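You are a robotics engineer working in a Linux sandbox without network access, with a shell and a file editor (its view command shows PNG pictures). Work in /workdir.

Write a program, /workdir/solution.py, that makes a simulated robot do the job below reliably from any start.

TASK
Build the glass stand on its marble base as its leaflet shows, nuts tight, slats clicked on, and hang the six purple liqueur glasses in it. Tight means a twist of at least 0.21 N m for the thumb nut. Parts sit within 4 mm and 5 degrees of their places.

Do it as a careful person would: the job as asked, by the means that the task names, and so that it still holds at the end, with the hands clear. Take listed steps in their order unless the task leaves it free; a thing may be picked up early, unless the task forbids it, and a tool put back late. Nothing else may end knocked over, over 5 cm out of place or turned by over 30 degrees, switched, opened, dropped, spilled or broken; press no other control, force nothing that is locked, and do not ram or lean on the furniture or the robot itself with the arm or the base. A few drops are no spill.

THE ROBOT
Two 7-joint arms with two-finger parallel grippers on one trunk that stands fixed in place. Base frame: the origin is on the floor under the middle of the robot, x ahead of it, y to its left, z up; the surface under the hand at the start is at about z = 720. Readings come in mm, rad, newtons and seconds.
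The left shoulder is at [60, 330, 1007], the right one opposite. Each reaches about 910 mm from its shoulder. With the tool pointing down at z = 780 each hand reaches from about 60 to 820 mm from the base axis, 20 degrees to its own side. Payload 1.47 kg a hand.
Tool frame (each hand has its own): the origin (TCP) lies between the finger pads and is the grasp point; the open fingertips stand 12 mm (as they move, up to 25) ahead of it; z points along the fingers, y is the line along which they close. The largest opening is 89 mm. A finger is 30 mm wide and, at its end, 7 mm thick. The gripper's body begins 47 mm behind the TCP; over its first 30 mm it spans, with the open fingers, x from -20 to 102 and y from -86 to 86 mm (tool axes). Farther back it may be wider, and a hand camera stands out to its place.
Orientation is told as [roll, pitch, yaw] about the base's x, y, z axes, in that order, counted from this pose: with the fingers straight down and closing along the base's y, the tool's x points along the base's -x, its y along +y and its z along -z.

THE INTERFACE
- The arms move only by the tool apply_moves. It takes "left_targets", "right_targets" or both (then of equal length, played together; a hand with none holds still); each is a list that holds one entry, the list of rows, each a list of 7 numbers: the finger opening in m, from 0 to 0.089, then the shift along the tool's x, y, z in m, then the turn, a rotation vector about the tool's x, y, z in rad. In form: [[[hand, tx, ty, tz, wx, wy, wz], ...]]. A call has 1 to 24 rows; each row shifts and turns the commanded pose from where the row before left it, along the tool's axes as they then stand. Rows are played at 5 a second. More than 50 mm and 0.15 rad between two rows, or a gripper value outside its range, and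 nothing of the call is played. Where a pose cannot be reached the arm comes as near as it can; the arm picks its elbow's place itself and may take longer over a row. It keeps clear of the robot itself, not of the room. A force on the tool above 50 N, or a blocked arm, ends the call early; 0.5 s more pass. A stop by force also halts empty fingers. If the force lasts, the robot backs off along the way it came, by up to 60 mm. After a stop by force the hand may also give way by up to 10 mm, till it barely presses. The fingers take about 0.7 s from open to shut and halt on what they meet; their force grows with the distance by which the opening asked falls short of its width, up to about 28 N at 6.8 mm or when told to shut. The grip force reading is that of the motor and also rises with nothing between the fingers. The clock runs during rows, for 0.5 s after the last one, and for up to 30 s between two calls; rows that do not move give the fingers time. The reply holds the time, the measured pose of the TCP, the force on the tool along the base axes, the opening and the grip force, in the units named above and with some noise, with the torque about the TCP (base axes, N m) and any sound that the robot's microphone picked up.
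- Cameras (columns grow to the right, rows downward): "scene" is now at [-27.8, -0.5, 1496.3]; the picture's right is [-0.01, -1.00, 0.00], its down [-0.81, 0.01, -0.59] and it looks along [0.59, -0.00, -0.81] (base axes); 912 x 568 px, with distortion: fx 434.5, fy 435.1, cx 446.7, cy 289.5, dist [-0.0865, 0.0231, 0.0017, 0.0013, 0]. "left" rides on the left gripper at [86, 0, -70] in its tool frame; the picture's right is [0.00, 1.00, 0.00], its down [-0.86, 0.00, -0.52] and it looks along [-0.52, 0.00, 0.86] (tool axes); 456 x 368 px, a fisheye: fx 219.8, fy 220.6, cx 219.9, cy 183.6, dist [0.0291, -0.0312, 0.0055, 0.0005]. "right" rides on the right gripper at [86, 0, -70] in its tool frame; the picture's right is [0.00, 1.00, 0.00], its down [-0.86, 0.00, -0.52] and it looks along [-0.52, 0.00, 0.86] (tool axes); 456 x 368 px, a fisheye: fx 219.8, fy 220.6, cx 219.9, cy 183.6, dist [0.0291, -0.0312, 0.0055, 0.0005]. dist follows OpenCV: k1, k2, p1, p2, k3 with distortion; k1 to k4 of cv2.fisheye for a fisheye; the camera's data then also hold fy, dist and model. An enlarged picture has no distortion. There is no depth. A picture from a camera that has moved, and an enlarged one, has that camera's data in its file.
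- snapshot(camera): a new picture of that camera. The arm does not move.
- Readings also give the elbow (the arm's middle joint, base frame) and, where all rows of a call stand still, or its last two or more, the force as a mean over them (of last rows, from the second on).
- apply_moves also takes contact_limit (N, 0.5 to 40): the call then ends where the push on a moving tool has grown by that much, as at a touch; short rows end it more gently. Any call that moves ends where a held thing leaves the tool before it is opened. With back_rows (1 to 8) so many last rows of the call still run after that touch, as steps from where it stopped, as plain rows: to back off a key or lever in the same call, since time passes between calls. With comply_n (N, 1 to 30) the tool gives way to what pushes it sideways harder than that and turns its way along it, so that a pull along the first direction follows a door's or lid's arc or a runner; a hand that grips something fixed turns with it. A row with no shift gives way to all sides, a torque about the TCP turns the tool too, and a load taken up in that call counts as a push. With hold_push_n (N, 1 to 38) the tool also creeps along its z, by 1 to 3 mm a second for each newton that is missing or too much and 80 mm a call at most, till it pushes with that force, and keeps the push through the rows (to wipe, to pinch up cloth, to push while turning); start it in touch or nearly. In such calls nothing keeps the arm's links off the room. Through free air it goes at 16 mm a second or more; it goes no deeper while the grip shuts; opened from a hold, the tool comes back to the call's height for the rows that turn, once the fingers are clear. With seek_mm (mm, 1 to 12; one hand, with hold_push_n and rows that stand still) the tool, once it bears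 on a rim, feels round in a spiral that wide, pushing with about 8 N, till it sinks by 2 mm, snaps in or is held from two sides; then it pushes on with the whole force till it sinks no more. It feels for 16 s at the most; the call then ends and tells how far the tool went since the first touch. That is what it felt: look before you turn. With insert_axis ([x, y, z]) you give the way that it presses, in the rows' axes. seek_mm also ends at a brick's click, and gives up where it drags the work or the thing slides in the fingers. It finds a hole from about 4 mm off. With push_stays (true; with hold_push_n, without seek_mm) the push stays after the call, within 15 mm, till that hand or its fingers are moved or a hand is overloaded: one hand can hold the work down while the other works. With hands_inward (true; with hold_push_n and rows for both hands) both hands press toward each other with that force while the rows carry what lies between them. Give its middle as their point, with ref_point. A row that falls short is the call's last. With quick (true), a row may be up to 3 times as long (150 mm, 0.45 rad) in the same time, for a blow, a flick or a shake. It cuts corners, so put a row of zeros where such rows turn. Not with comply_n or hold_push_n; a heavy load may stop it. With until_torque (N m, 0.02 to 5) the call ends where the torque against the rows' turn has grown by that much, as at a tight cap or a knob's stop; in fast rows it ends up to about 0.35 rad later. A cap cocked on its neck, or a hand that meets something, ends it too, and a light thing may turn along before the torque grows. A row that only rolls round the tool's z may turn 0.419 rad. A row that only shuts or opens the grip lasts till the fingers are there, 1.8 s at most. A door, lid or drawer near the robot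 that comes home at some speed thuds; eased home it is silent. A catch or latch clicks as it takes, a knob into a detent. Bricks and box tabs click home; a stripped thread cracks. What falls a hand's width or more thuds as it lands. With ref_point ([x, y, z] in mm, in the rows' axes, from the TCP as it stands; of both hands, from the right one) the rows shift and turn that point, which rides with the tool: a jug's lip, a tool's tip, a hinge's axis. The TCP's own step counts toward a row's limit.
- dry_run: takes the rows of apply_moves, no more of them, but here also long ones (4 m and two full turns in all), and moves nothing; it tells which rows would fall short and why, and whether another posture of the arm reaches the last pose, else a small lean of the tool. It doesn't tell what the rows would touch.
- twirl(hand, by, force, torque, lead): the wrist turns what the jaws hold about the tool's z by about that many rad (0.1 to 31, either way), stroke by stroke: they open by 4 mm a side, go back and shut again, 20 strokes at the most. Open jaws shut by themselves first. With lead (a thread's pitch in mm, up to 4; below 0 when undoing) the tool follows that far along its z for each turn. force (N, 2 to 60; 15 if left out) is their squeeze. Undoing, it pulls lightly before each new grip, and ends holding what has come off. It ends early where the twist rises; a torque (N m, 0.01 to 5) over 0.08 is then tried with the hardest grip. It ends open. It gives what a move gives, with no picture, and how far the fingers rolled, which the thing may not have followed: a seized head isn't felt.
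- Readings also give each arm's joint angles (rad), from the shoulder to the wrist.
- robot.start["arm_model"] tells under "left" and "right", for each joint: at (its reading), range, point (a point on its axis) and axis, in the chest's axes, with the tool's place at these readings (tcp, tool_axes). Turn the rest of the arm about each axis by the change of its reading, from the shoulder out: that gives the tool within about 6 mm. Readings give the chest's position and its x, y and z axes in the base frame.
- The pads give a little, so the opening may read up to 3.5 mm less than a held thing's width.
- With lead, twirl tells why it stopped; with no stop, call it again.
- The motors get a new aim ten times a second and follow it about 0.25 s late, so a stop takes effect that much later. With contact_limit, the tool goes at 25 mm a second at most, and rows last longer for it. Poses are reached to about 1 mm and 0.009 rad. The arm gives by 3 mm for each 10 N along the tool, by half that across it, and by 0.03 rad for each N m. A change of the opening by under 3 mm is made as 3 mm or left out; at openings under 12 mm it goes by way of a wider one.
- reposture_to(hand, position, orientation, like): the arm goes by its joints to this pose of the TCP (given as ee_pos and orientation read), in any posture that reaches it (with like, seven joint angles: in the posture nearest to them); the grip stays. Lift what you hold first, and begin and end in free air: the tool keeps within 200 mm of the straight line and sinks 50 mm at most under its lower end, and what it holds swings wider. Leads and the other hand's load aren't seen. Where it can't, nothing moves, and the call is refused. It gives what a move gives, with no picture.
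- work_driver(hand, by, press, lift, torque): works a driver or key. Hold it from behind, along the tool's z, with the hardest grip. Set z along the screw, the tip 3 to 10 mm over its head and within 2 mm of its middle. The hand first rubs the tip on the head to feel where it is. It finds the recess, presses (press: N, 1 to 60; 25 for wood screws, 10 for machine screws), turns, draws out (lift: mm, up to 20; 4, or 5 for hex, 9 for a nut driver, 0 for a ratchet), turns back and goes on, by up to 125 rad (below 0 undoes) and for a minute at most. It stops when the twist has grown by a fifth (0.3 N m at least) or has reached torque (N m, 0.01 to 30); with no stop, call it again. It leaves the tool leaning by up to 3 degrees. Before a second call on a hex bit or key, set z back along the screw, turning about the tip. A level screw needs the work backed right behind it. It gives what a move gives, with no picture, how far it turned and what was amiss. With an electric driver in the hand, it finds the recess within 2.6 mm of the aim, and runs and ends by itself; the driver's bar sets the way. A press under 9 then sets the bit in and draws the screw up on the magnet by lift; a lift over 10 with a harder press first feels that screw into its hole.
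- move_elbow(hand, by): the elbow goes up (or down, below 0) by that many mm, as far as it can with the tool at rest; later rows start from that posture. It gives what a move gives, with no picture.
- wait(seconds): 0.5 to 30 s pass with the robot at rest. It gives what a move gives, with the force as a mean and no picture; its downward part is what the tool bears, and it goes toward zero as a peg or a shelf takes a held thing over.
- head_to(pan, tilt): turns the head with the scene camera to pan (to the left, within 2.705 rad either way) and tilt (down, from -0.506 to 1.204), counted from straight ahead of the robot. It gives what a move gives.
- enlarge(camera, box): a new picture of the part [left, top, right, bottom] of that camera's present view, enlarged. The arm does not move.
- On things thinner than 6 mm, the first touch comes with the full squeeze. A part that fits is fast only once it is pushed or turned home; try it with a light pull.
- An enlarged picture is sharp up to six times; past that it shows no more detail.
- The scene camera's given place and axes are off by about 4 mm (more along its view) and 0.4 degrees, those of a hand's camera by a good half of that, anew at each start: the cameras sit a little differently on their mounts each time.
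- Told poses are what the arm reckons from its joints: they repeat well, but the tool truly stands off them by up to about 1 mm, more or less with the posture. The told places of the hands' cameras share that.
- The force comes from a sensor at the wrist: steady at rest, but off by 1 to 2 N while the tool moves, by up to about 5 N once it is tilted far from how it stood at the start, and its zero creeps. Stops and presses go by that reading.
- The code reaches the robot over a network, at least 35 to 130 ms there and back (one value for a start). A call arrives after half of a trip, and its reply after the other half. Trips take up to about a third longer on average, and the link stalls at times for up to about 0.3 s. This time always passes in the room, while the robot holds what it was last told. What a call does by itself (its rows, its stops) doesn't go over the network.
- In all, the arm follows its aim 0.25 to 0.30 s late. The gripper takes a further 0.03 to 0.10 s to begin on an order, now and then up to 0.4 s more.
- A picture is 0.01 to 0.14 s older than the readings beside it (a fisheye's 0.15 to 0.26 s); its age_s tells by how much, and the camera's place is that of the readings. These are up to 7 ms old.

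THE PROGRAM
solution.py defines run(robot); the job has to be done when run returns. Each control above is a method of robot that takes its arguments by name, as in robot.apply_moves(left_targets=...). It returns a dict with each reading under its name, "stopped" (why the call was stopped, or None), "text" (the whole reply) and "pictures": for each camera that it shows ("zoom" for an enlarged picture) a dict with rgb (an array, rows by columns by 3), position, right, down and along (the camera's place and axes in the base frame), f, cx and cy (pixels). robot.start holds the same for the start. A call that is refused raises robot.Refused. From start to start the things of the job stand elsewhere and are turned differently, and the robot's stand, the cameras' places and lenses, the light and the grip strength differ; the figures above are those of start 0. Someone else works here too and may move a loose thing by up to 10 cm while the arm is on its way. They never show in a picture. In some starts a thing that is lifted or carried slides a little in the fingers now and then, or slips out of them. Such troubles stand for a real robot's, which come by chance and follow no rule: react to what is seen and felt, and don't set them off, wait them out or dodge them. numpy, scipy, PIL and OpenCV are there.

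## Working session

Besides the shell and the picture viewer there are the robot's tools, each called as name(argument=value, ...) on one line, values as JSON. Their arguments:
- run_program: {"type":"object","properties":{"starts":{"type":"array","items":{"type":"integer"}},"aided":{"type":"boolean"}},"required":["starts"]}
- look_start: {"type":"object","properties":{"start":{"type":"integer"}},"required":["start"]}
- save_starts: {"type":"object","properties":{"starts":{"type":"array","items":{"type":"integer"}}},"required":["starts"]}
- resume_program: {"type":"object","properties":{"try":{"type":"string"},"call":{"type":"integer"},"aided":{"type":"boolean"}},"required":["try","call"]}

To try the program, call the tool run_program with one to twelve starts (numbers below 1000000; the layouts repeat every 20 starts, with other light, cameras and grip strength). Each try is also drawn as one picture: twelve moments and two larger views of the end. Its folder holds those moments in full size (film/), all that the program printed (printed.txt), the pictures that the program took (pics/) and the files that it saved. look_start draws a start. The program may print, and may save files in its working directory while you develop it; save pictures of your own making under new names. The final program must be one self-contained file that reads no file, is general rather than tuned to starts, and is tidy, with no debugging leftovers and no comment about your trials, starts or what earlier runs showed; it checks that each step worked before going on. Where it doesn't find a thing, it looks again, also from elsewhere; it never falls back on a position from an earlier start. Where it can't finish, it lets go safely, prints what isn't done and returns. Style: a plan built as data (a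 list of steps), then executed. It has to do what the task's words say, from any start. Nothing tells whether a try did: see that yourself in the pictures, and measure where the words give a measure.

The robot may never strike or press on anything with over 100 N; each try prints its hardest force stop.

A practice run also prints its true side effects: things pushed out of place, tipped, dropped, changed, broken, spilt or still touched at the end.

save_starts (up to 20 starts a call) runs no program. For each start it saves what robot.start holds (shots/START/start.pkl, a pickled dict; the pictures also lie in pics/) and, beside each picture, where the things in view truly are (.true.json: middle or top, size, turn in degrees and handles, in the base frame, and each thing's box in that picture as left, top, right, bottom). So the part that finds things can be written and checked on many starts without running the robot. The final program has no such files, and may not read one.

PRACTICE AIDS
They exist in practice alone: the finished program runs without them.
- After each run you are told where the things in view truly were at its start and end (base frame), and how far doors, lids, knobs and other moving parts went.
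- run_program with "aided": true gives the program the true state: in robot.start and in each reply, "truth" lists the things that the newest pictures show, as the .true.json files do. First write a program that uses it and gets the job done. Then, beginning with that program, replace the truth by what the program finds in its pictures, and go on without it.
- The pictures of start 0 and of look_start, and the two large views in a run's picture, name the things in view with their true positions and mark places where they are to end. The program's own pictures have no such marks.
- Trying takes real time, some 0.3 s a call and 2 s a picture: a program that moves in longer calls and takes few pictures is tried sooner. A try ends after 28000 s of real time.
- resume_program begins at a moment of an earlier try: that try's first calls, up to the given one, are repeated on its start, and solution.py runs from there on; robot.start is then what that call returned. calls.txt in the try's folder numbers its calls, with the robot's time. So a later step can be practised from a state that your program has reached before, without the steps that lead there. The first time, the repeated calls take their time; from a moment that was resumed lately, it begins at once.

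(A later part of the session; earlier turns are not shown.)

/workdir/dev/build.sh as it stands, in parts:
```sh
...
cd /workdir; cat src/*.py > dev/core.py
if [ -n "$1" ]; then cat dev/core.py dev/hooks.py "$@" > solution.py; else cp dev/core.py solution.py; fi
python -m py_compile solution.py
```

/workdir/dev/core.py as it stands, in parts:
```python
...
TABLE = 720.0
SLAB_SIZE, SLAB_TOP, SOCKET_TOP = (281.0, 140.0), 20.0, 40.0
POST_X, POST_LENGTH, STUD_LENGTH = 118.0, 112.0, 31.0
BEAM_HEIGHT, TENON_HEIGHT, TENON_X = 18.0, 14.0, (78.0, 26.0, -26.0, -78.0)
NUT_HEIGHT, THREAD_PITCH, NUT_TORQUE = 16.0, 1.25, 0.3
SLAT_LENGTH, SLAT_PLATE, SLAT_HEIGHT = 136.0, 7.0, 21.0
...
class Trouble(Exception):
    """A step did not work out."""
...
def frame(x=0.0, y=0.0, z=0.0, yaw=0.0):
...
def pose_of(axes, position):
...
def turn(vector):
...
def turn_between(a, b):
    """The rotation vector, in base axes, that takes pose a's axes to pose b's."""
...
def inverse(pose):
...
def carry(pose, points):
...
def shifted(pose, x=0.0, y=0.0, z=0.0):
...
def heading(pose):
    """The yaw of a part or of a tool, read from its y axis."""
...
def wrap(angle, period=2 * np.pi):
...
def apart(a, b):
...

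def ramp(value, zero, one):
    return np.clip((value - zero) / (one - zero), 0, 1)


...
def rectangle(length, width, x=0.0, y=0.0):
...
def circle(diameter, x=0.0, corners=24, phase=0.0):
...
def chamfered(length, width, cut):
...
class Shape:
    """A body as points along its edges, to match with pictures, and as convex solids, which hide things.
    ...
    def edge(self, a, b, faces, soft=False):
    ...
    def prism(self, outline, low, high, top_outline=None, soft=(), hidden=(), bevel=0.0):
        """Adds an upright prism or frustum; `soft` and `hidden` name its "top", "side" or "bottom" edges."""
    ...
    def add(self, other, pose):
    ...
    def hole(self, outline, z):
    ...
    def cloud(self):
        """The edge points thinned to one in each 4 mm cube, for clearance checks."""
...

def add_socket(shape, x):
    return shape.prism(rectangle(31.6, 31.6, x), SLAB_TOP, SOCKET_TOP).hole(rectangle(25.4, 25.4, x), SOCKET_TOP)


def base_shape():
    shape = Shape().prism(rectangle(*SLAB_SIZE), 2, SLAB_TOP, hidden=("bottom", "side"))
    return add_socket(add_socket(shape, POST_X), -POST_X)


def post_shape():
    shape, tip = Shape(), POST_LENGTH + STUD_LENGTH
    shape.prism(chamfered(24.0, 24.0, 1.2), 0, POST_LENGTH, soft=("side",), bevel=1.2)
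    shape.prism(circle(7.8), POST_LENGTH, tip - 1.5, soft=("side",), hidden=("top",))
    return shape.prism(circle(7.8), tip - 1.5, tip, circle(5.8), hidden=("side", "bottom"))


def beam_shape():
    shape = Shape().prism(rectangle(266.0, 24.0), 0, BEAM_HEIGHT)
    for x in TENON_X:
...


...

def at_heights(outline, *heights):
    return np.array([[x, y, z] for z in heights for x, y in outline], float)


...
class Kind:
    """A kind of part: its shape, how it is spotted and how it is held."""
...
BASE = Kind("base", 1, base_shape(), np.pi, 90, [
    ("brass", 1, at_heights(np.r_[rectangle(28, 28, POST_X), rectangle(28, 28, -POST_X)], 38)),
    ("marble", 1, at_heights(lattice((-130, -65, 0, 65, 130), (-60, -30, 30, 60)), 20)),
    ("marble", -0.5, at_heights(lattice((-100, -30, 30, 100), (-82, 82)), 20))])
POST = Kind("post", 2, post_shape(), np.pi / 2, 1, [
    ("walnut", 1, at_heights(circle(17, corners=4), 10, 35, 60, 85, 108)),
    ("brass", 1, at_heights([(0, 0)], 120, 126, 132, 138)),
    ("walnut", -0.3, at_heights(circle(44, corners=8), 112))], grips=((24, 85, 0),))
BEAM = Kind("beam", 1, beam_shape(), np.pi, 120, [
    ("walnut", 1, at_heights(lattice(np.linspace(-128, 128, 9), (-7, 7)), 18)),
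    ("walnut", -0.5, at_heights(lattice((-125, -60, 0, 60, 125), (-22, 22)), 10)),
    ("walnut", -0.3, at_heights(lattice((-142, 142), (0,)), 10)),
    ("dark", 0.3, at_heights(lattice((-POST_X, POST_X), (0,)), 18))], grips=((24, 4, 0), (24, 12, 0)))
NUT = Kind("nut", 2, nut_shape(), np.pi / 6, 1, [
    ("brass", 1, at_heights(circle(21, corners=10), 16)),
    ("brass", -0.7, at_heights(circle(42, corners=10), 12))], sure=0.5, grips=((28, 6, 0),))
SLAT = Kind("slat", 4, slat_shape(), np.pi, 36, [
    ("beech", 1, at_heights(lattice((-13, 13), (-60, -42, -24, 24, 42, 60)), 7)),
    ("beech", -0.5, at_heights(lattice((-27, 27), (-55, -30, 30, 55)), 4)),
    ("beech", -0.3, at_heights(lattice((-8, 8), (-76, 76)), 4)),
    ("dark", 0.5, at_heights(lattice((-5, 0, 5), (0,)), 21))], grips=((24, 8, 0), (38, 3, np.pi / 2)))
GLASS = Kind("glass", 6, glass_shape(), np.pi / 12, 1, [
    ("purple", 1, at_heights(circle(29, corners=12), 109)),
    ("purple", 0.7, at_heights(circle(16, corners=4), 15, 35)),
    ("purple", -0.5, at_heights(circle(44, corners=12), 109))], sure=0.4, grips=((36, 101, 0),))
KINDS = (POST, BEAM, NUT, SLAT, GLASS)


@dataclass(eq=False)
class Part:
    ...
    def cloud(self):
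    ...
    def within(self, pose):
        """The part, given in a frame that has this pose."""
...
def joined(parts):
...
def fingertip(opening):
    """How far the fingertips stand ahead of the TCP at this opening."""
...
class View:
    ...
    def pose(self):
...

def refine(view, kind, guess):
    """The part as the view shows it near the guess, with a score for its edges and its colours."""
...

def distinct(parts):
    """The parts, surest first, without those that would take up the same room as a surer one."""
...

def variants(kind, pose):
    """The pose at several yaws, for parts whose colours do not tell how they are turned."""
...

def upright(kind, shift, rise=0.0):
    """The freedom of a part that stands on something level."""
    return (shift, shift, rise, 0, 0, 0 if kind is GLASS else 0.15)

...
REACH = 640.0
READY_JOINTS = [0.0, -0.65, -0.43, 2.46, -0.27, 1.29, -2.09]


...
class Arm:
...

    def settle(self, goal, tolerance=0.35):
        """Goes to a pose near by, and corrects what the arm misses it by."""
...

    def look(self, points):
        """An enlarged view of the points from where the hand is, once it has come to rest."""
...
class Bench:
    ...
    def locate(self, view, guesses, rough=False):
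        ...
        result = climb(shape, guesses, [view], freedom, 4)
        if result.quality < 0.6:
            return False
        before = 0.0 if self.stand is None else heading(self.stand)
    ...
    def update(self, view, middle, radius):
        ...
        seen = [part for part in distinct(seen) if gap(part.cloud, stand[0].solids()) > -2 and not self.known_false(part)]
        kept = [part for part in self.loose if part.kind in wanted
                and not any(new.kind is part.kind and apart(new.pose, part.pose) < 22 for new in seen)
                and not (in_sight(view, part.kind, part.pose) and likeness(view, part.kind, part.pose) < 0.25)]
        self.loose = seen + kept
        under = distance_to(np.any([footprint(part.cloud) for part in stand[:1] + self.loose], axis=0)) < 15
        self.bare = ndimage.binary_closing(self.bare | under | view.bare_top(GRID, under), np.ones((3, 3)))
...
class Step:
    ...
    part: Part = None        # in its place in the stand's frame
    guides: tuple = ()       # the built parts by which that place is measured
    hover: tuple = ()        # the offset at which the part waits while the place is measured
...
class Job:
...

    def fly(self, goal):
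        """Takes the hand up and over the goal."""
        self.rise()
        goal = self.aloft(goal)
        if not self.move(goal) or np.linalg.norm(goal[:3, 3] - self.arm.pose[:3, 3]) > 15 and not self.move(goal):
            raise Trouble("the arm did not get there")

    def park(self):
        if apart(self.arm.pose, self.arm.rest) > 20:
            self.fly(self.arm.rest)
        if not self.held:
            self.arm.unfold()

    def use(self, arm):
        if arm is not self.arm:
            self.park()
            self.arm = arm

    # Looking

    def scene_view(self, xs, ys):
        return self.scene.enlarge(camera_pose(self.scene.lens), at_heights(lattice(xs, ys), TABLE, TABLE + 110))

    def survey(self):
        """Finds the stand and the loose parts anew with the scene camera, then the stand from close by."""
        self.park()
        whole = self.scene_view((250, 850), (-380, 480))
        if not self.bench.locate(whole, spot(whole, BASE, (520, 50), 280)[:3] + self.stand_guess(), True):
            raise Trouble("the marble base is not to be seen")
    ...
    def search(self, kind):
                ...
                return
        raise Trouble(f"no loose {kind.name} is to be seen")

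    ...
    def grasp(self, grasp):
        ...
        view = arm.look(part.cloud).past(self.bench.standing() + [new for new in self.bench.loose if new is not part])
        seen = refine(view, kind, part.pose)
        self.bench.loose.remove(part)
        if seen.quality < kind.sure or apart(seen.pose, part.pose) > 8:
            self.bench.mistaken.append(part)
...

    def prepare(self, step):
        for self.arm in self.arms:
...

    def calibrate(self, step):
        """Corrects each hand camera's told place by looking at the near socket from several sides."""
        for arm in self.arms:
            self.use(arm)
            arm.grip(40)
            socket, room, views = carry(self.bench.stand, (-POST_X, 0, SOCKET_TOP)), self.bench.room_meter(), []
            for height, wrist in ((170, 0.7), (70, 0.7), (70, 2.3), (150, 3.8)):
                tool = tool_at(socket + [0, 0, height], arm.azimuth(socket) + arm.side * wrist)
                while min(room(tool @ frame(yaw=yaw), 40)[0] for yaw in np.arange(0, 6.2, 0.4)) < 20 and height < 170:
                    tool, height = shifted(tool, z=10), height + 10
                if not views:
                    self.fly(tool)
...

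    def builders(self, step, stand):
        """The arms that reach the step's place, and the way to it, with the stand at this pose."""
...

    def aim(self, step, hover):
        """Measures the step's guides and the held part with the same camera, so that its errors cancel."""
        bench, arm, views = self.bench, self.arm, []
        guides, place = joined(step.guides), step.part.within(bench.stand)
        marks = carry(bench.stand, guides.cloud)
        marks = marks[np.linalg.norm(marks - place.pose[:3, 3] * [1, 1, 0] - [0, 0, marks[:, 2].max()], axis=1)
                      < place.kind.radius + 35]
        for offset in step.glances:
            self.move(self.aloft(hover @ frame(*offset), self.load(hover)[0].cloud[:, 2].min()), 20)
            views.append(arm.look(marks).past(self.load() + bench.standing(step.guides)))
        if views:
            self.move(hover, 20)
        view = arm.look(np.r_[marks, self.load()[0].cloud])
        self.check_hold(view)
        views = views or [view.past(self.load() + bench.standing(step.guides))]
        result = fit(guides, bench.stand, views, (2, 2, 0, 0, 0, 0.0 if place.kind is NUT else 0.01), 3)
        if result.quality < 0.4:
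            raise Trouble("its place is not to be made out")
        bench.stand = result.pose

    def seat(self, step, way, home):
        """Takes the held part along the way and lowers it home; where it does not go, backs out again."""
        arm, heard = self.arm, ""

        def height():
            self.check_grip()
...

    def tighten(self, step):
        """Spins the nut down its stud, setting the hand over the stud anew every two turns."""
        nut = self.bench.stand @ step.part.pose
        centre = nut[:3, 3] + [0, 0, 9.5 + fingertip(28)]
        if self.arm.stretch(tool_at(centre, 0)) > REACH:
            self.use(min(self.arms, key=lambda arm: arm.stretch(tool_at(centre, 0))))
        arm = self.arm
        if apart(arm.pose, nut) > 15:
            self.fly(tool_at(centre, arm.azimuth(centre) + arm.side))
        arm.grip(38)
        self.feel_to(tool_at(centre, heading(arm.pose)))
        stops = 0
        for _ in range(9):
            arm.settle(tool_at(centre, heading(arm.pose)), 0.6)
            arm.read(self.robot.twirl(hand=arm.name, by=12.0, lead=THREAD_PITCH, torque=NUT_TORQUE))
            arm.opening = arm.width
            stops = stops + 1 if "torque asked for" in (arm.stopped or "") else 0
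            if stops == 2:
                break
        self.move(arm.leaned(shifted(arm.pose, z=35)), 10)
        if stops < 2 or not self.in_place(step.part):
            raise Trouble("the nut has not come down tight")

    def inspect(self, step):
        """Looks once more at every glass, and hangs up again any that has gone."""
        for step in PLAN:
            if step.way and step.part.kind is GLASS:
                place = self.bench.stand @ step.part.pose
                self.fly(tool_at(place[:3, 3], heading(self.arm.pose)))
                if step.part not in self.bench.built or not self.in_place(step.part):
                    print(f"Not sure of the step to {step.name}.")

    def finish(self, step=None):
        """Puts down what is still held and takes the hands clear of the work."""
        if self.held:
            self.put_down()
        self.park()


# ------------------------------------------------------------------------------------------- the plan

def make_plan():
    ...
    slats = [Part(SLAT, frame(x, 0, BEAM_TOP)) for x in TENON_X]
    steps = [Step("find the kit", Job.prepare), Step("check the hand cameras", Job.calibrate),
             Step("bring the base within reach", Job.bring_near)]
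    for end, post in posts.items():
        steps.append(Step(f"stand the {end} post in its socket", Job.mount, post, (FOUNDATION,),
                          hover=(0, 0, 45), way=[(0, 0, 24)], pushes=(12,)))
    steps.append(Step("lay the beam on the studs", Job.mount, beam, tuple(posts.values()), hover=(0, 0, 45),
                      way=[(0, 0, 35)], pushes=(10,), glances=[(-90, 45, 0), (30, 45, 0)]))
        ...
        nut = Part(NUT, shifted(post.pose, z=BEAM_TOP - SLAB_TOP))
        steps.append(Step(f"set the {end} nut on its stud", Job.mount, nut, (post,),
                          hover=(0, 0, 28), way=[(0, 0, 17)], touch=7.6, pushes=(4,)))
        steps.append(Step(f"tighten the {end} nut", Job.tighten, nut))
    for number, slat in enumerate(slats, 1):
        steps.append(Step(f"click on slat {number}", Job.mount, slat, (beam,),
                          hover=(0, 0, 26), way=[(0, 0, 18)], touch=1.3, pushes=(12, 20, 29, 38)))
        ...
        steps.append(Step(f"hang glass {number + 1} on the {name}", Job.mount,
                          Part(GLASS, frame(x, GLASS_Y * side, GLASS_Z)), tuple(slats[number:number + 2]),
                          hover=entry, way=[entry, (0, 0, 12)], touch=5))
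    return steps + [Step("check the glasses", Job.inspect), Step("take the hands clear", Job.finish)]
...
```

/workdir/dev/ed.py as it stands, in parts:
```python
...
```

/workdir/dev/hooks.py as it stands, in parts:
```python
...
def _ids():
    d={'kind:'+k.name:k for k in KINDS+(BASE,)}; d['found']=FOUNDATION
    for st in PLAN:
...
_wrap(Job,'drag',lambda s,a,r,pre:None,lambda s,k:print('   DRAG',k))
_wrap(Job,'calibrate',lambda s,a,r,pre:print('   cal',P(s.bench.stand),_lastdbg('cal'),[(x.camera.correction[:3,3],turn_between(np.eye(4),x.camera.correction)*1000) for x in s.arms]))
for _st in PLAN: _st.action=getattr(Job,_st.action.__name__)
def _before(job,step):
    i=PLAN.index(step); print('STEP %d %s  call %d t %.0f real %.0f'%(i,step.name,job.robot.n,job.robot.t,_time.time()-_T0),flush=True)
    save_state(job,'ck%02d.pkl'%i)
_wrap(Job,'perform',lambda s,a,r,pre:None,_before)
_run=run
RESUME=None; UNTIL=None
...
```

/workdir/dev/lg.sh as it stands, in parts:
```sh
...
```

```bash
cd /workdir/dev; cat > p.py <<'E'
from ed import *
A.rep("SLAB_SIZE, SLAB_TOP, SOCKET_TOP = (281.0, 140.0), 20.0, 40.0","SLAB_SIZE, SLAB_TOP, SOCKET_TOP = (280.0, 140.0), 20.0, 40.0")
A.rep("NUT_TORQUE = 16.0, 1.25, 0.3","NUT_TORQUE = 16.0, 1.25, 0.32")
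A.between("def add_socket","def post_shape",'''def base_shape():
    shape = Shape().prism(rectangle(*SLAB_SIZE), 2, SLAB_TOP, hidden=("bottom", "side"), bevel=1.2)
    for x in (POST_X, -POST_X):
        shape.prism(rectangle(31.6, 31.6, x), SLAB_TOP, SOCKET_TOP).hole(rectangle(25.1, 25.1, x), SOCKET_TOP)
    return shape


def stud_shape(low):
    tip = POST_LENGTH + STUD_LENGTH
    shape = Shape().prism(circle(7.8), low, tip - 1.5, soft=("side",), hidden=("top", "bottom"))
    return shape.prism(circle(7.8), tip - 1.5, tip, circle(5.8), hidden=("side", "bottom"))


''')
A.between("def post_shape","def beam_shape",'''def post_shape():
    return stud_shape(POST_LENGTH).prism(chamfered(24.0, 24.0, 1.2), 0, POST_LENGTH, soft=("side",), bevel=1.2)


''')
A.rep('''def at_heights(''','''def finger_shape():
    """The outline of the open fingertips as a hand's camera sees it, in the tool frame."""
    shape, faces = Shape(), [[1, 0, 0]] * 2
    for side in (1, -1):
        for a, b in (((12, 44.45, 11.4), (-10, 44.45, 11.4)), ((-13.5, 44.45, 7), (-13.5, 44.45, -8)),
                     ((16.5, 46.5, 10.4), (16.5, 50.5, 10.4))):
            shape.edge(np.multiply(a, (1, side, 1)), np.multiply(b, (1, side, 1)), faces)
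    return shape


def at_heights(''')
A.rep("KINDS = (POST, BEAM, NUT, SLAT, GLASS)\n",'''KINDS = (POST, BEAM, NUT, SLAT, GLASS)
STUD = Kind("stud", 2, stud_shape(POST_LENGTH + BEAM_HEIGHT + 1), np.pi / 12, 1, [])
''')
B.between("def refine(","def distinct",'''def outline(view, kind, guess):
    """The fit of an upright part's edges near the guess."""
    search = climb if kind is BEAM else best_fit
    result = search(kind.shape, variants(kind, guess), [view], upright(kind, 4), 4)
    result = best_fit(kind.shape, variants(kind, result.pose, 0.2), [view], upright(kind, 2), 2)
    loosely = fit(kind.shape, result.pose, [view], np.add(upright(kind, 1), (0, 0, 1, 0.004, 0.004, 0)), 1)
    return Fit(result.pose, max(result.quality, loosely.quality))


def refine(view, kind, guess):
    """The part as the view shows it near the guess, with a score for its edges and its colours."""
    result = outline(view, kind, guess)
    return Part(kind, result.pose, result.quality * np.sqrt(likeness(view, kind, result.pose)))


''')
B.between("def variants","def upright",'''def variants(kind, pose, share=1.0):
    """The pose at several yaws over a share of the period, for parts whose colours do not tell their yaw."""
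    count = 1 if kind not in (POST, NUT) else 6 if kind is POST and share == 1 else 3
    return [pose @ frame(yaw=share * wrap(kind.period * i / count, kind.period)) for i in range(count)]


''')
B.rep('''def upright(kind, shift, rise=0.0):''','''def upright(kind, shift):''')
B.rep("(shift, shift, rise, 0, 0, 0 if kind is GLASS else 0.15)","(shift, shift, 0, 0, 0, 0 if kind is GLASS else 0.15)")

C.rep("READY_JOINTS = [0.0, -0.65, -0.43, 2.46, -0.27, 1.29, -2.09]\n","")
C.between("    def settle(","    def look(",'''    def settle(self, goal, tolerance=0.45):
        """Goes to a pose near by, and corrects what the arm misses it by."""
        for _ in range(4):
            if distance(self.pose, goal) < tolerance and np.linalg.norm(turn_between(self.pose, goal)) < tolerance / 100:
                break
            self.follow(self.line(self.pose, goal, 15) + [goal])
        if distance(self.pose, goal) > 2.5:
            raise Trouble("the arm falls short of its aim")

    def roll(self, angle, step, lead=0.0, **options):
        """Rolls the tool about its own axis, clockwise as seen from above, advancing by `lead` in each turn."""
        angles = np.linspace(0, angle, int(abs(angle) / step) + 2)[1:]
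        return self.follow([self.pose @ frame(z=lead * part / (2 * np.pi), yaw=part) for part in angles], **options)

    def grip(self, opening):
        self.opening = float(np.clip(opening, 0, 89))
        self.stay(1)

    def unwind(self):
        """Takes the posture with the elbow straight over the arm, the tool staying where it is."""
        like = [-self.side * self.azimuth(self.pose[:3, 3]), 0, 0, self.joints[3], 0, *self.joints[5:]]
        angles = Rotation.from_matrix((self.pose @ DOWN)[:3, :3]).as_euler("xyz")
        self.read(self.robot.reposture_to(hand=self.name, position=self.pose[:3, 3].tolist(),
                                          orientation=angles.tolist(), like=[float(joint) for joint in like]))

    def calibrate(self):
        """Corrects the camera's told place by where it sees the open fingers, against changing backgrounds."""
        fingers, views = finger_shape(), []
        self.grip(89)
        for _ in range(4):
            views.append(self.look(carry(self.pose, fingers.points * (1.5, 1.2, 1.5))))
            views[-1].told, views[-1].blockers = inverse(self.pose) @ views[-1].told, []
            self.camera.correction = np.eye(4)
            for search in (5, 1.5):
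                result = fit(fingers, np.eye(4), views[-2:], [0] * 6, search, camera_freedom=(3, 3, 5, 0, 0, 0.003))
            if len(views) > 1 and result.quality > 0.75:
                return
            self.roll(self.side * np.sign(self.wrist(self.pose) - np.pi) * 0.6, 0.2)
        self.camera.correction = np.eye(4)
        raise Trouble(f"the {self.name} camera does not make out its fingers")

''')
A.rep('''def ramp(''','''def distance(a, b):
    return np.linalg.norm(a[:3, 3] - b[:3, 3])


def ramp(''')
D.rep("        if result.quality < 0.6:\n","        if result.quality < 0.5:\n")
D.between("        kept = [part for part in self.loose if part.kind in wanted","        under = distance_to",'''        kept = [part for part in self.loose if part.kind in wanted
                and not any(new.kind is part.kind and apart(new.pose, part.pose) < 22 for new in seen)
                and not gone(view, part)]
        self.loose = seen + kept
''')
B.rep('''def distinct(''','''def gone(view, part):
    """Whether the view shows the part's place with neither its colours nor its edges there."""
    return (in_sight(view, part.kind, part.pose) and likeness(view, part.kind, part.pose) < 0.25
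            and outline(view, part.kind, part.pose).quality < 0.6)


def distinct(''')
E.between("    def fly(self","    def use(",'''    def fly(self, goal):
        """Takes the hand up and over the goal."""
        self.rise()
        goal = self.aloft(goal)
        self.move(goal)
        if abs(self.arm.joints[2]) > 1.2:
            self.unwind(goal)
        for _ in range(2):
            if distance(self.arm.pose, goal) > 5:
                self.move(goal)
        if distance(self.arm.pose, goal) > 15:
            raise Trouble("the arm did not get there")

    def unwind(self, goal):
        """Winds a turned shoulder back; that takes least room where the upper arm stands about upright."""
        way = goal[:2, 3] - self.arm.shoulder[:2]
        length = np.linalg.norm(way)
        self.move(self.aloft(shifted(goal, *way * (np.clip(length, 400, 520) / length - 1)), CRUISE + 90))
        try:
            self.arm.unwind()
        except self.robot.Refused:
            print("The arm keeps its posture.")

    def park(self):
        if apart(self.arm.pose, self.arm.rest) > 20:
            self.fly(self.arm.rest)

''')
E.rep("""        seen = refine(view, kind, part.pose)
        self.bench.loose.remove(part)
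        if seen.quality < kind.sure or""","""        seen = outline(view, kind, part.pose)
        self.bench.loose.remove(part)
        if seen.quality < 0.7 * kind.sure or""")
E.rep("""        raise Trouble(f"no loose {kind.name} is to be seen")""","""        self.bench.mistaken.clear()
        raise Trouble(f"no loose {kind.name} is to be seen")""")
E.between("    def prepare(self","    def builders(",'''    def calibrate(self, step):
        for arm in self.arms:
            arm.calibrate()

    def prepare(self, step):
        for self.arm in self.arms:
            self.park()
        self.arm = self.arms[0]
        self.survey()

''')
E.between("    def aim(self","    def seat(",'''    def aim(self, step, hover):
        """Measures the step's guides and the held part with the same camera, so that its errors cancel."""
        bench, arm, views = self.bench, self.arm, []
        marks, place = carry(bench.stand, joined(step.guides[0]).cloud), step.part.within(bench.stand)
        marks = marks[np.linalg.norm(marks - place.pose[:3, 3] * [1, 1, 0] - [0, 0, marks[:, 2].max()], axis=1)
                      < place.kind.radius + 35]
        for offset in step.glances:
            self.move(self.aloft(hover @ frame(*offset), self.load(hover)[0].cloud[:, 2].min()), 20)
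            views.append(arm.look(marks).past(self.load()))
        if views:
            self.move(hover, 20)
        view = arm.look(np.r_[marks, self.load()[0].cloud])
        self.check_hold(view)
        views = views or [view.past(self.load())]
        for guides, search in zip(step.guides, (5, 1.5)):
            others = [part for part in bench.standing(guides) if guides[0].kind is not STUD]
            clear = [view.past(others, 0.5) for view in views]
            turning = 0.0 if place.kind is NUT else 0.01
            result = fit(joined(guides), bench.stand, clear, (search, search, 0.4, 0, 0, turning), search)
            if result.quality > 0.4:
                bench.stand = frame(*result.pose[:2, 3], TABLE, heading(result.pose))
            elif guides is step.guides[0]:
                raise Trouble("its place is not to be made out")

''')
E.between("    def tighten(self","    def inspect(",'''    def tighten(self, step):
        """Spins the nut down its stud, stroke by stroke, and then turns it on till the wrist feels the twist."""
        nut = self.bench.stand @ step.part.pose
        centre = nut[:3, 3] + [0, 0, 9 + fingertip(28)]
        if self.arm.stretch(tool_at(centre, 0)) > REACH:
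            self.use(min(self.arms, key=lambda arm: arm.stretch(tool_at(centre, 0))))
        arm = self.arm
        if apart(arm.pose, nut) > 15:
            self.fly(tool_at(centre, arm.azimuth(centre) + arm.side))
        arm.grip(35)
        self.feel_to(tool_at(centre, heading(arm.pose)))

        def stroke_left():
            return arm.wrist(arm.pose) - 0.4 if arm.side > 0 else 5.8 - arm.wrist(arm.pose)

        def new_grip():
            arm.grip(35)
            arm.roll(stroke_left() - 5.4, 0.4)
            arm.settle(tool_at(centre, heading(arm.pose)), 0.8)
            unloaded = arm.torque[2]
            arm.grip(28 - PLAY)
            if abs(arm.width - 28.4) > 2:
                raise Trouble("the nut is not between the fingers")
            return unloaded

        twist, feeling = 0.0, 0
        try:
            unloaded = new_grip()
            for _ in range(120):
                if stroke_left() < 0.2:
                    unloaded = new_grip()
                if feeling:
                    arm.roll(0.04, 0.05, THREAD_PITCH)
                    twist = arm.torque[2] - unloaded
                    feeling -= twist < 0.08
                elif not arm.roll(stroke_left(), 0.2, THREAD_PITCH, until_torque=0.12):
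                    feeling = 15
                if twist > NUT_TORQUE:
                    break
        finally:
            arm.grip(35)
            self.move(arm.leaned(shifted(arm.pose, z=35)), 10)
        if twist < NUT_TORQUE or not self.in_place(step.part):
            raise Trouble("the nut has not come down tight")

''')
E.rep('''    guides: tuple = ()       # the built parts by which that place is measured''','''    guides: tuple = ()       # the built parts by which that place is measured; a second group refines it''')
E.rep('''    steps = [Step("find the kit", Job.prepare), Step("check the hand cameras", Job.calibrate),''','''    steps = [Step("check the hand cameras", Job.calibrate), Step("find the kit", Job.prepare),''')
E.rep("Job.mount, post, (FOUNDATION,),","Job.mount, post, [[FOUNDATION]],")
E.rep("Job.mount, beam, tuple(posts.values()),","Job.mount, beam, [list(posts.values())],")
E.rep('''Job.mount, nut, (post,),
                          hover=(0, 0, 28)''','''Job.mount, nut, [[beam], [Part(STUD, post.pose)]],
                          hover=(0, 0, 32)''')
E.rep("Job.mount, slat, (beam,),","Job.mount, slat, [[beam]],")
E.rep("tuple(slats[number:number + 2]),","[slats[number:number + 2]],")
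E.rep("touch=5))","touch=7))")
s=open('hooks.py').read()
s=s.replace("_wrap(Job,'calibrate',lambda s,a,r,pre:print('   cal',P(s.bench.stand),_lastdbg('cal'),[(x.camera.correction[:3,3],turn_between(np.eye(4),x.camera.correction)*1000) for x in s.arms]))","_wrap(Arm,'calibrate',lambda s,a,r,pre:print('   cal',_lastdbg('cal'),s.camera.correction[:3,3],turn_between(np.eye(4),s.camera.correction)*1000))\n_wrap(Arm,'unwind',lambda s,a,r,pre:print('   UNWIND',s.pose[:3,3].round(),pre,'->',np.array(s.joints)),lambda s:np.array(s.joints))\n_wrap(Arm,'roll',lambda s,a,r,pre:a[1]<.1 and print('      twist',s.torque[2],s.force))")
s=s.replace("KINDS+(BASE,)}","KINDS+(BASE,STUD)}")
s=s.replace("_run=run","_outline=outline\ndef outline(v,k,g):\n    r=_outline(v,k,g)\n    if _sys._getframe(1).f_code.co_name=='grasp': print('   close',P(g),'->',P(r.pose),'q%.2f d%d'%(r.quality,dbg('close',v,[(k.shape,r.pose)])))\n    return r\n_run=run")
s=s.replace("    save_state(job,'ck%02d.pkl'%i)","    print('   joints',job.arm.name,np.array(job.arm.joints)); save_state(job,'ck%02d.pkl'%i)")
open('hooks.py','w').write(s)
E
python p.py; ./build.sh dev/none.py
cat > t19.py <<'E'
from t15 import *
from t14 import NS,Pool
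import glob
c=np.array([[0,1,0],[-.857,0,-.515],[-.515,0,.857]]).T; mount=pose_of(c,(86,0,-70))
def g(a):
    p=pinhole(load(f'{a[0]}/pics/000_{a[1]}.png')) if a[1] else load(a[0]); cam=NS(correction=np.eye(4)); v=View(p,cam); v.told=mount
    for se in (5,1.5): r=fit(finger_shape(),np.eye(4),[v],[0]*6,se,camera_freedom=[3,3,5,0,0,.003])
    return np.r_[cam.correction[:3,3],turn_between(np.eye(4),cam.correction)[2]*1000,r.quality]
F=np.array(Pool(2).map(g,[(d,n) for n in ('left','right') for d in glob.glob('../shots/*')+[f'../runs/018_start{s}' for s in (21,23,24,25,26,27,28,30)]])); print(np.sort(F[:,4])[:12]); F=F[F[:,4]>.75]; print(len(F),np.mean(F,0),np.std(F,0))
print(g(('../runs/019_start29','right')),g(('../runs/019_start29','left')))
for f in sorted(glob.glob('../runs/020_start29/pics/*zoom.png'))[-2:]: print(g((f,None)))
st=pickle.load(open('../shots/0/start.pkl','rb')); a=Arm(NS(start=st),'left'); print(a.mount.round(4))
E
python t19.py; ./lg.sh 019_start30 3 3 "hold|out of reach" | grep -B3 -A3 "#127" | cut -c1-330
```

```text
[0.73 0.8  0.82 0.83 0.84 0.84 0.84 0.85 0.85 0.86 0.86 0.87]
135 [0.41 0.02 0.12 0.04 0.95] [1.46 1.37 2.86 1.46 0.04]
[-0.97 -2.05  2.46 -0.85  0.94] [ 0.04 -2.66 -4.06 -1.84  0.91]
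[-1.18 -2.24  2.15 -0.61  1.  ]
[-0.14 -2.86 -4.63 -1.35  0.99]
[[  0.    -0.86  -0.52  85.6 ]
 [  1.     0.    -0.    -0.26]
 [  0.    -0.52   0.86 -69.6 ]
 [  0.     0.     0.     1.  ]]
   update d32 b(567,-151)84* g(616,116)97* g(412,72)91* g(676,171)97 g(577,174)93 g(553,109)85 n(752,149)97* n(406,158)95* p(549,267)88 s(622,-253)92* s(430,-279)90* s(548,-257)90* s(858,-299)76*
   update d33 b(566,-152)67* g(616,116)97* g(577,174)93* g(676,171)93* g(412,72)92* g(553,109)85 n(752,149)97* n(406,158)93* p(549,267)90* s(621,-253)93* s(548,-257)87* s(858,-299)74* s(430,-279)90
   update d34 b(566,-152)67 g(412,70)70* g(616,116)97 g(577,174)93 g(676,171)93 g(553,109)85 n(407,157)98* n(752,149)97 p(549,265)86* s(621,-253)93 s(548,-257)87 s(858,-299)74 s(430,-279)90
      #127 {'contact_limit': 5.0} [466.2, 129.7, 854.6] F [0.1, -0.6, -1.1] w 24.0 | row 12 (left hand): TOUCH| 
   put down something is in the way (466.2 129.7 854.6 | 0.000 -0.087 0.002)
Trying to stand the far post in its socket: something is in the way.
   locate True (531.2 -36.3 0.037) -> (531.2 -36.3 0.037) q0.89 d[36]
```

```bash
cd /workdir && ls && wc -l src/*.py && cat dev/build.sh dev/hooks.py dev/lg.sh
```

```text
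__pycache__
data
dev
pics
runs
shots
solution.py
src
start0
view
  366 src/a_geometry.py
  304 src/b_vision.py
  147 src/c_arm.py
  155 src/d_bench.py
  560 src/e_job.py
 1532 total
#!/bin/bash
# build.sh [dev files...]  -> /workdir/solution.py ; always also dev/core.py
cd /workdir; cat src/*.py > dev/core.py
if [ -n "$1" ]; then cat dev/core.py dev/hooks.py "$@" > solution.py; else cp dev/core.py solution.py; fi
python -m py_compile solution.py

# ---- dev hooks
import time as _time, os as _os, sys as _sys, pickle as _pickle, traceback as _tb
from PIL import Image as _Image
np.set_printoptions(precision=2,suppress=True,linewidth=170)
import builtins as _b
def print(*a,**k):
    with open('log.txt','a') as f: _b.print(*a,file=f)
    if not str(a[0]).startswith((' ','STEP')): _b.print(*a,flush=True)
_N=[0]; _T0=_time.time()
def dbg(tag,view,items=()):
    im=view.rgb.copy()
    for shape,pose in items:
        if pose is None: continue
        pts=match_edges(view,shape,pose,view.pose,3)[0]
        for u in view.project(carry(pose,pts)): cv2.circle(im,tuple(np.round(u*16).astype(int)),8,(0,255,0),-1,cv2.LINE_AA,4)
    _N[0]+=1; cv2.putText(im,'%d %s'%(_N[0],tag),(4,26),0,0.45,(255,255,0),1,cv2.LINE_AA)
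    _Image.fromarray(im).save('d%03d_%s.jpg'%(_N[0],tag.split()[0]),quality=85); return _N[0]
def P(p): return 'None' if p is None else ('(%.1f %.1f %.1f|%.3f %.3f %.3f)'%(*p[:3,3],*(tilt_of(p if p[2,2]<0 else p@DOWN)[:2]),heading(p))).replace('-0.000','0').replace('0.000','0').replace(' 720.0|0 0 ','|').replace(' 0.0',' .0').replace('-0.0','-.0')
def extra(t): return ' '.join(l for l in t.split('\n') if not l.startswith(('left_','right_','time_s','chest','head','left joints','right joints','stopped in','stops so far')))
class Counted:
    def __init__(s,r,n=0): s.r=r; s.n=n; s.start=r.start; s.Refused=r.Refused; s.t=0
    def __getattr__(s,k):
        if k.startswith('__') or k=='r': raise AttributeError(k)
        f=getattr(s.r,k)
        def call(**a):
            s.n+=1; r=f(**a); s.t=r.get('time_s',s.t)
            h=a.get('hand') or ('left' if 'left_targets' in a else 'right' if 'right_targets' in a else None)
            if h and (r.get('stopped') or extra(r['text']).strip() or 'hold_push_n' in a or k!='apply_moves'):
                print('      #%d %s'%(s.n,k.replace('apply_moves','')),' '.join('%s=%s'%(x[:4],y) for x,y in a.items() if 'targets' not in x and x not in('hand','like','position','orientation')),r[h+'_ee_pos'],'F',r[h+'_ft_force'],'w',r[h+'_grip_width'],'|',(r.get('stopped') or '').replace('the force on the tool changed by as much as was asked','TOUCH').split('; the commanded')[0].replace('stopped in ','')[:90],'|',extra(r['text'])[:160])
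            return r
        return call
def _ids():
    d={'kind:'+k.name:k for k in KINDS+(BASE,STUD)}; d['found']=FOUNDATION
    for st in PLAN:
        if st.part is not None and not any(v is st.part for v in d.values()): d['part:'+st.name]=st.part
    for n in ('Job','Arm','Camera','Bench','Part'): d['class:'+n]=globals()[n]
    return d
def save_state(job,name):
    ids={id(v):k for k,v in _ids().items()}; ids[id(job.robot)]='robot'
    for c in [job.scene]+[a.camera for a in job.arms]: c.lens={k:v for k,v in c.lens.items() if k!='rgb'}
    class K(_pickle.Pickler):
        def persistent_id(s,o): return ids.get(id(o))
    with open(name,'wb') as f: K(f).dump((job.robot.n,job))
def load_state(robot,name):
    ids=_ids(); ids['robot']=robot
    class U(_pickle.Unpickler):
        def persistent_load(s,k): return ids[k]
    robot.n,job=U(open(name,'rb')).load(); return job
_fit=fit; _last={}
def fit(shape,pose,views,*a,**k):
    r=_fit(shape,pose,views,*a,**k); r.args=(shape,views); _last['fit']=r; return r
_best=best_fit
def best_fit(*a):
    r=_best(*a); _last['fit']=r; return r
def _wrap(cls,name,after,before=None):
    f=getattr(cls,name)
    def g(self,*a,**k):
        pre=before(self,*a) if before else None
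        try: r=f(self,*a,**k)
        except Trouble as e: after(self,a,e,pre); raise
        after(self,a,r,pre); return r
    setattr(cls,name,g)
def _lastdbg(tag):
    r=_last['fit']
    if not hasattr(r,'args'): return 'no fit'
    return 'q%.2f d%s'%(r.quality,[dbg(tag+' q%.2f'%r.quality,v,[(r.args[0],r.pose)]) for v in r.args[1]])
_wrap(Bench,'locate',lambda s,a,r,pre:print('   locate',r,P(pre),'->',P(s.stand),_lastdbg('locate')),lambda s,*a:s.stand)
_wrap(Bench,'update',lambda s,a,r,pre:print('   update d%d'%dbg('update',a[0],[(p.kind.shape,p.pose) for p in s.loose]),' '.join('%s(%.0f,%.0f)%d%s'%(p.kind.name[0],*p.pose[:2,3],100*p.quality,'' if p in pre else '*') for p in sorted(s.loose,key=lambda p:p.kind.name))),lambda s,*a:list(s.loose))
_wrap(Job,'check_hold',lambda s,a,r,pre:print('   hold',r or '',P(pre),'->',P(s.held.pose),'q%.2f d%d'%(s.held.quality,dbg('hold',a[0],[(s.held.kind.shape,s.arm.pose@s.held.pose)]))),lambda s,*a:s.held.pose)
_wrap(Job,'aim',lambda s,a,r,pre:print('   aim',r or '',P(pre),'->',P(s.bench.stand),_lastdbg('aim')),lambda s,*a:s.bench.stand)
_wrap(Job,'measure',lambda s,a,r,pre:print('   measure',P(s.bench.stand@a[0].pose),'->',P(r.pose),_lastdbg('measure')))
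_wrap(Job,'grasp',lambda s,a,r,pre:print('   grasped',r,'w',s.arm.width),lambda s,g:print('   grasp',g.arm.name,g.part.kind.name,P(g.part.pose),'tool',P(g.tool),'room %.1f play %d wrist %.2f'%(g.room,g.play,g.arm.wrist(g.tool))))
_wrap(Job,'seat',lambda s,a,r,pre:print('   seated',r or '',P(s.arm.pose),'home',P(a[2])))
_wrap(Job,'set_aside',lambda s,a,r,pre:None,lambda s,p,*a:print('   SET ASIDE',p.kind.name,P(p.pose)))
_wrap(Job,'put_down',lambda s,a,r,pre:print('   put down',r or '',P(s.arm.pose)))
_wrap(Job,'search',lambda s,a,r,pre:None,lambda s,k:print('   SEARCH',k.name))
_wrap(Job,'drag',lambda s,a,r,pre:None,lambda s,k:print('   DRAG',k))
_wrap(Arm,'calibrate',lambda s,a,r,pre:print('   cal',_lastdbg('cal'),s.camera.correction[:3,3],turn_between(np.eye(4),s.camera.correction)*1000))
_wrap(Arm,'unwind',lambda s,a,r,pre:print('   UNWIND',s.pose[:3,3].round(),pre,'->',np.array(s.joints)),lambda s:np.array(s.joints))
_wrap(Arm,'roll',lambda s,a,r,pre:a[1]<.1 and print('      twist',s.torque[2],s.force))
for _st in PLAN: _st.action=getattr(Job,_st.action.__name__)
def _before(job,step):
    i=PLAN.index(step); print('STEP %d %s  call %d t %.0f real %.0f'%(i,step.name,job.robot.n,job.robot.t,_time.time()-_T0),flush=True)
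    print('   joints',job.arm.name,np.array(job.arm.joints)); save_state(job,'ck%02d.pkl'%i)
_wrap(Job,'perform',lambda s,a,r,pre:None,_before)
_outline=outline
def outline(v,k,g):
    r=_outline(v,k,g)
    if _sys._getframe(1).f_code.co_name=='grasp': print('   close',P(g),'->',P(r.pose),'q%.2f d%d'%(r.quality,dbg('close',v,[(k.shape,r.pose)])))
    return r
_run=run
RESUME=None; UNTIL=None
def run(robot):
    robot=Counted(robot)
    if RESUME:
        job=load_state(robot,'/workdir/runs/%s/ck%02d.pkl'%RESUME)
        for step in PLAN[RESUME[1]:UNTIL]: job.perform(step)
    elif UNTIL:
        job=Job(robot)
        for step in PLAN[:UNTIL]: job.perform(step)
    else: _run(robot)
    print('END call %d t %.0f real %.0f'%(robot.n,robot.t,_time.time()-_T0))
#!/bin/bash
# lg.sh run fromstep tostep [egrep -v pattern]
awk -v a=$2 -v b=$3 '/^STEP/{n=$2} n>=a&&n<=b' /workdir/runs/$1/log.txt | grep -v "apply_moves.*|  | stops so far" | egrep -v "${4:-^   update|grasped True}" | sed 's/stopped in //; s/the force on the tool changed.*now l[a-z ]*/TOUCH/; s/ 720.0 | 0.000 0.000//g; s/apply_moves //; s/stops so far.*//' | cut -c1-${W:-200}
```

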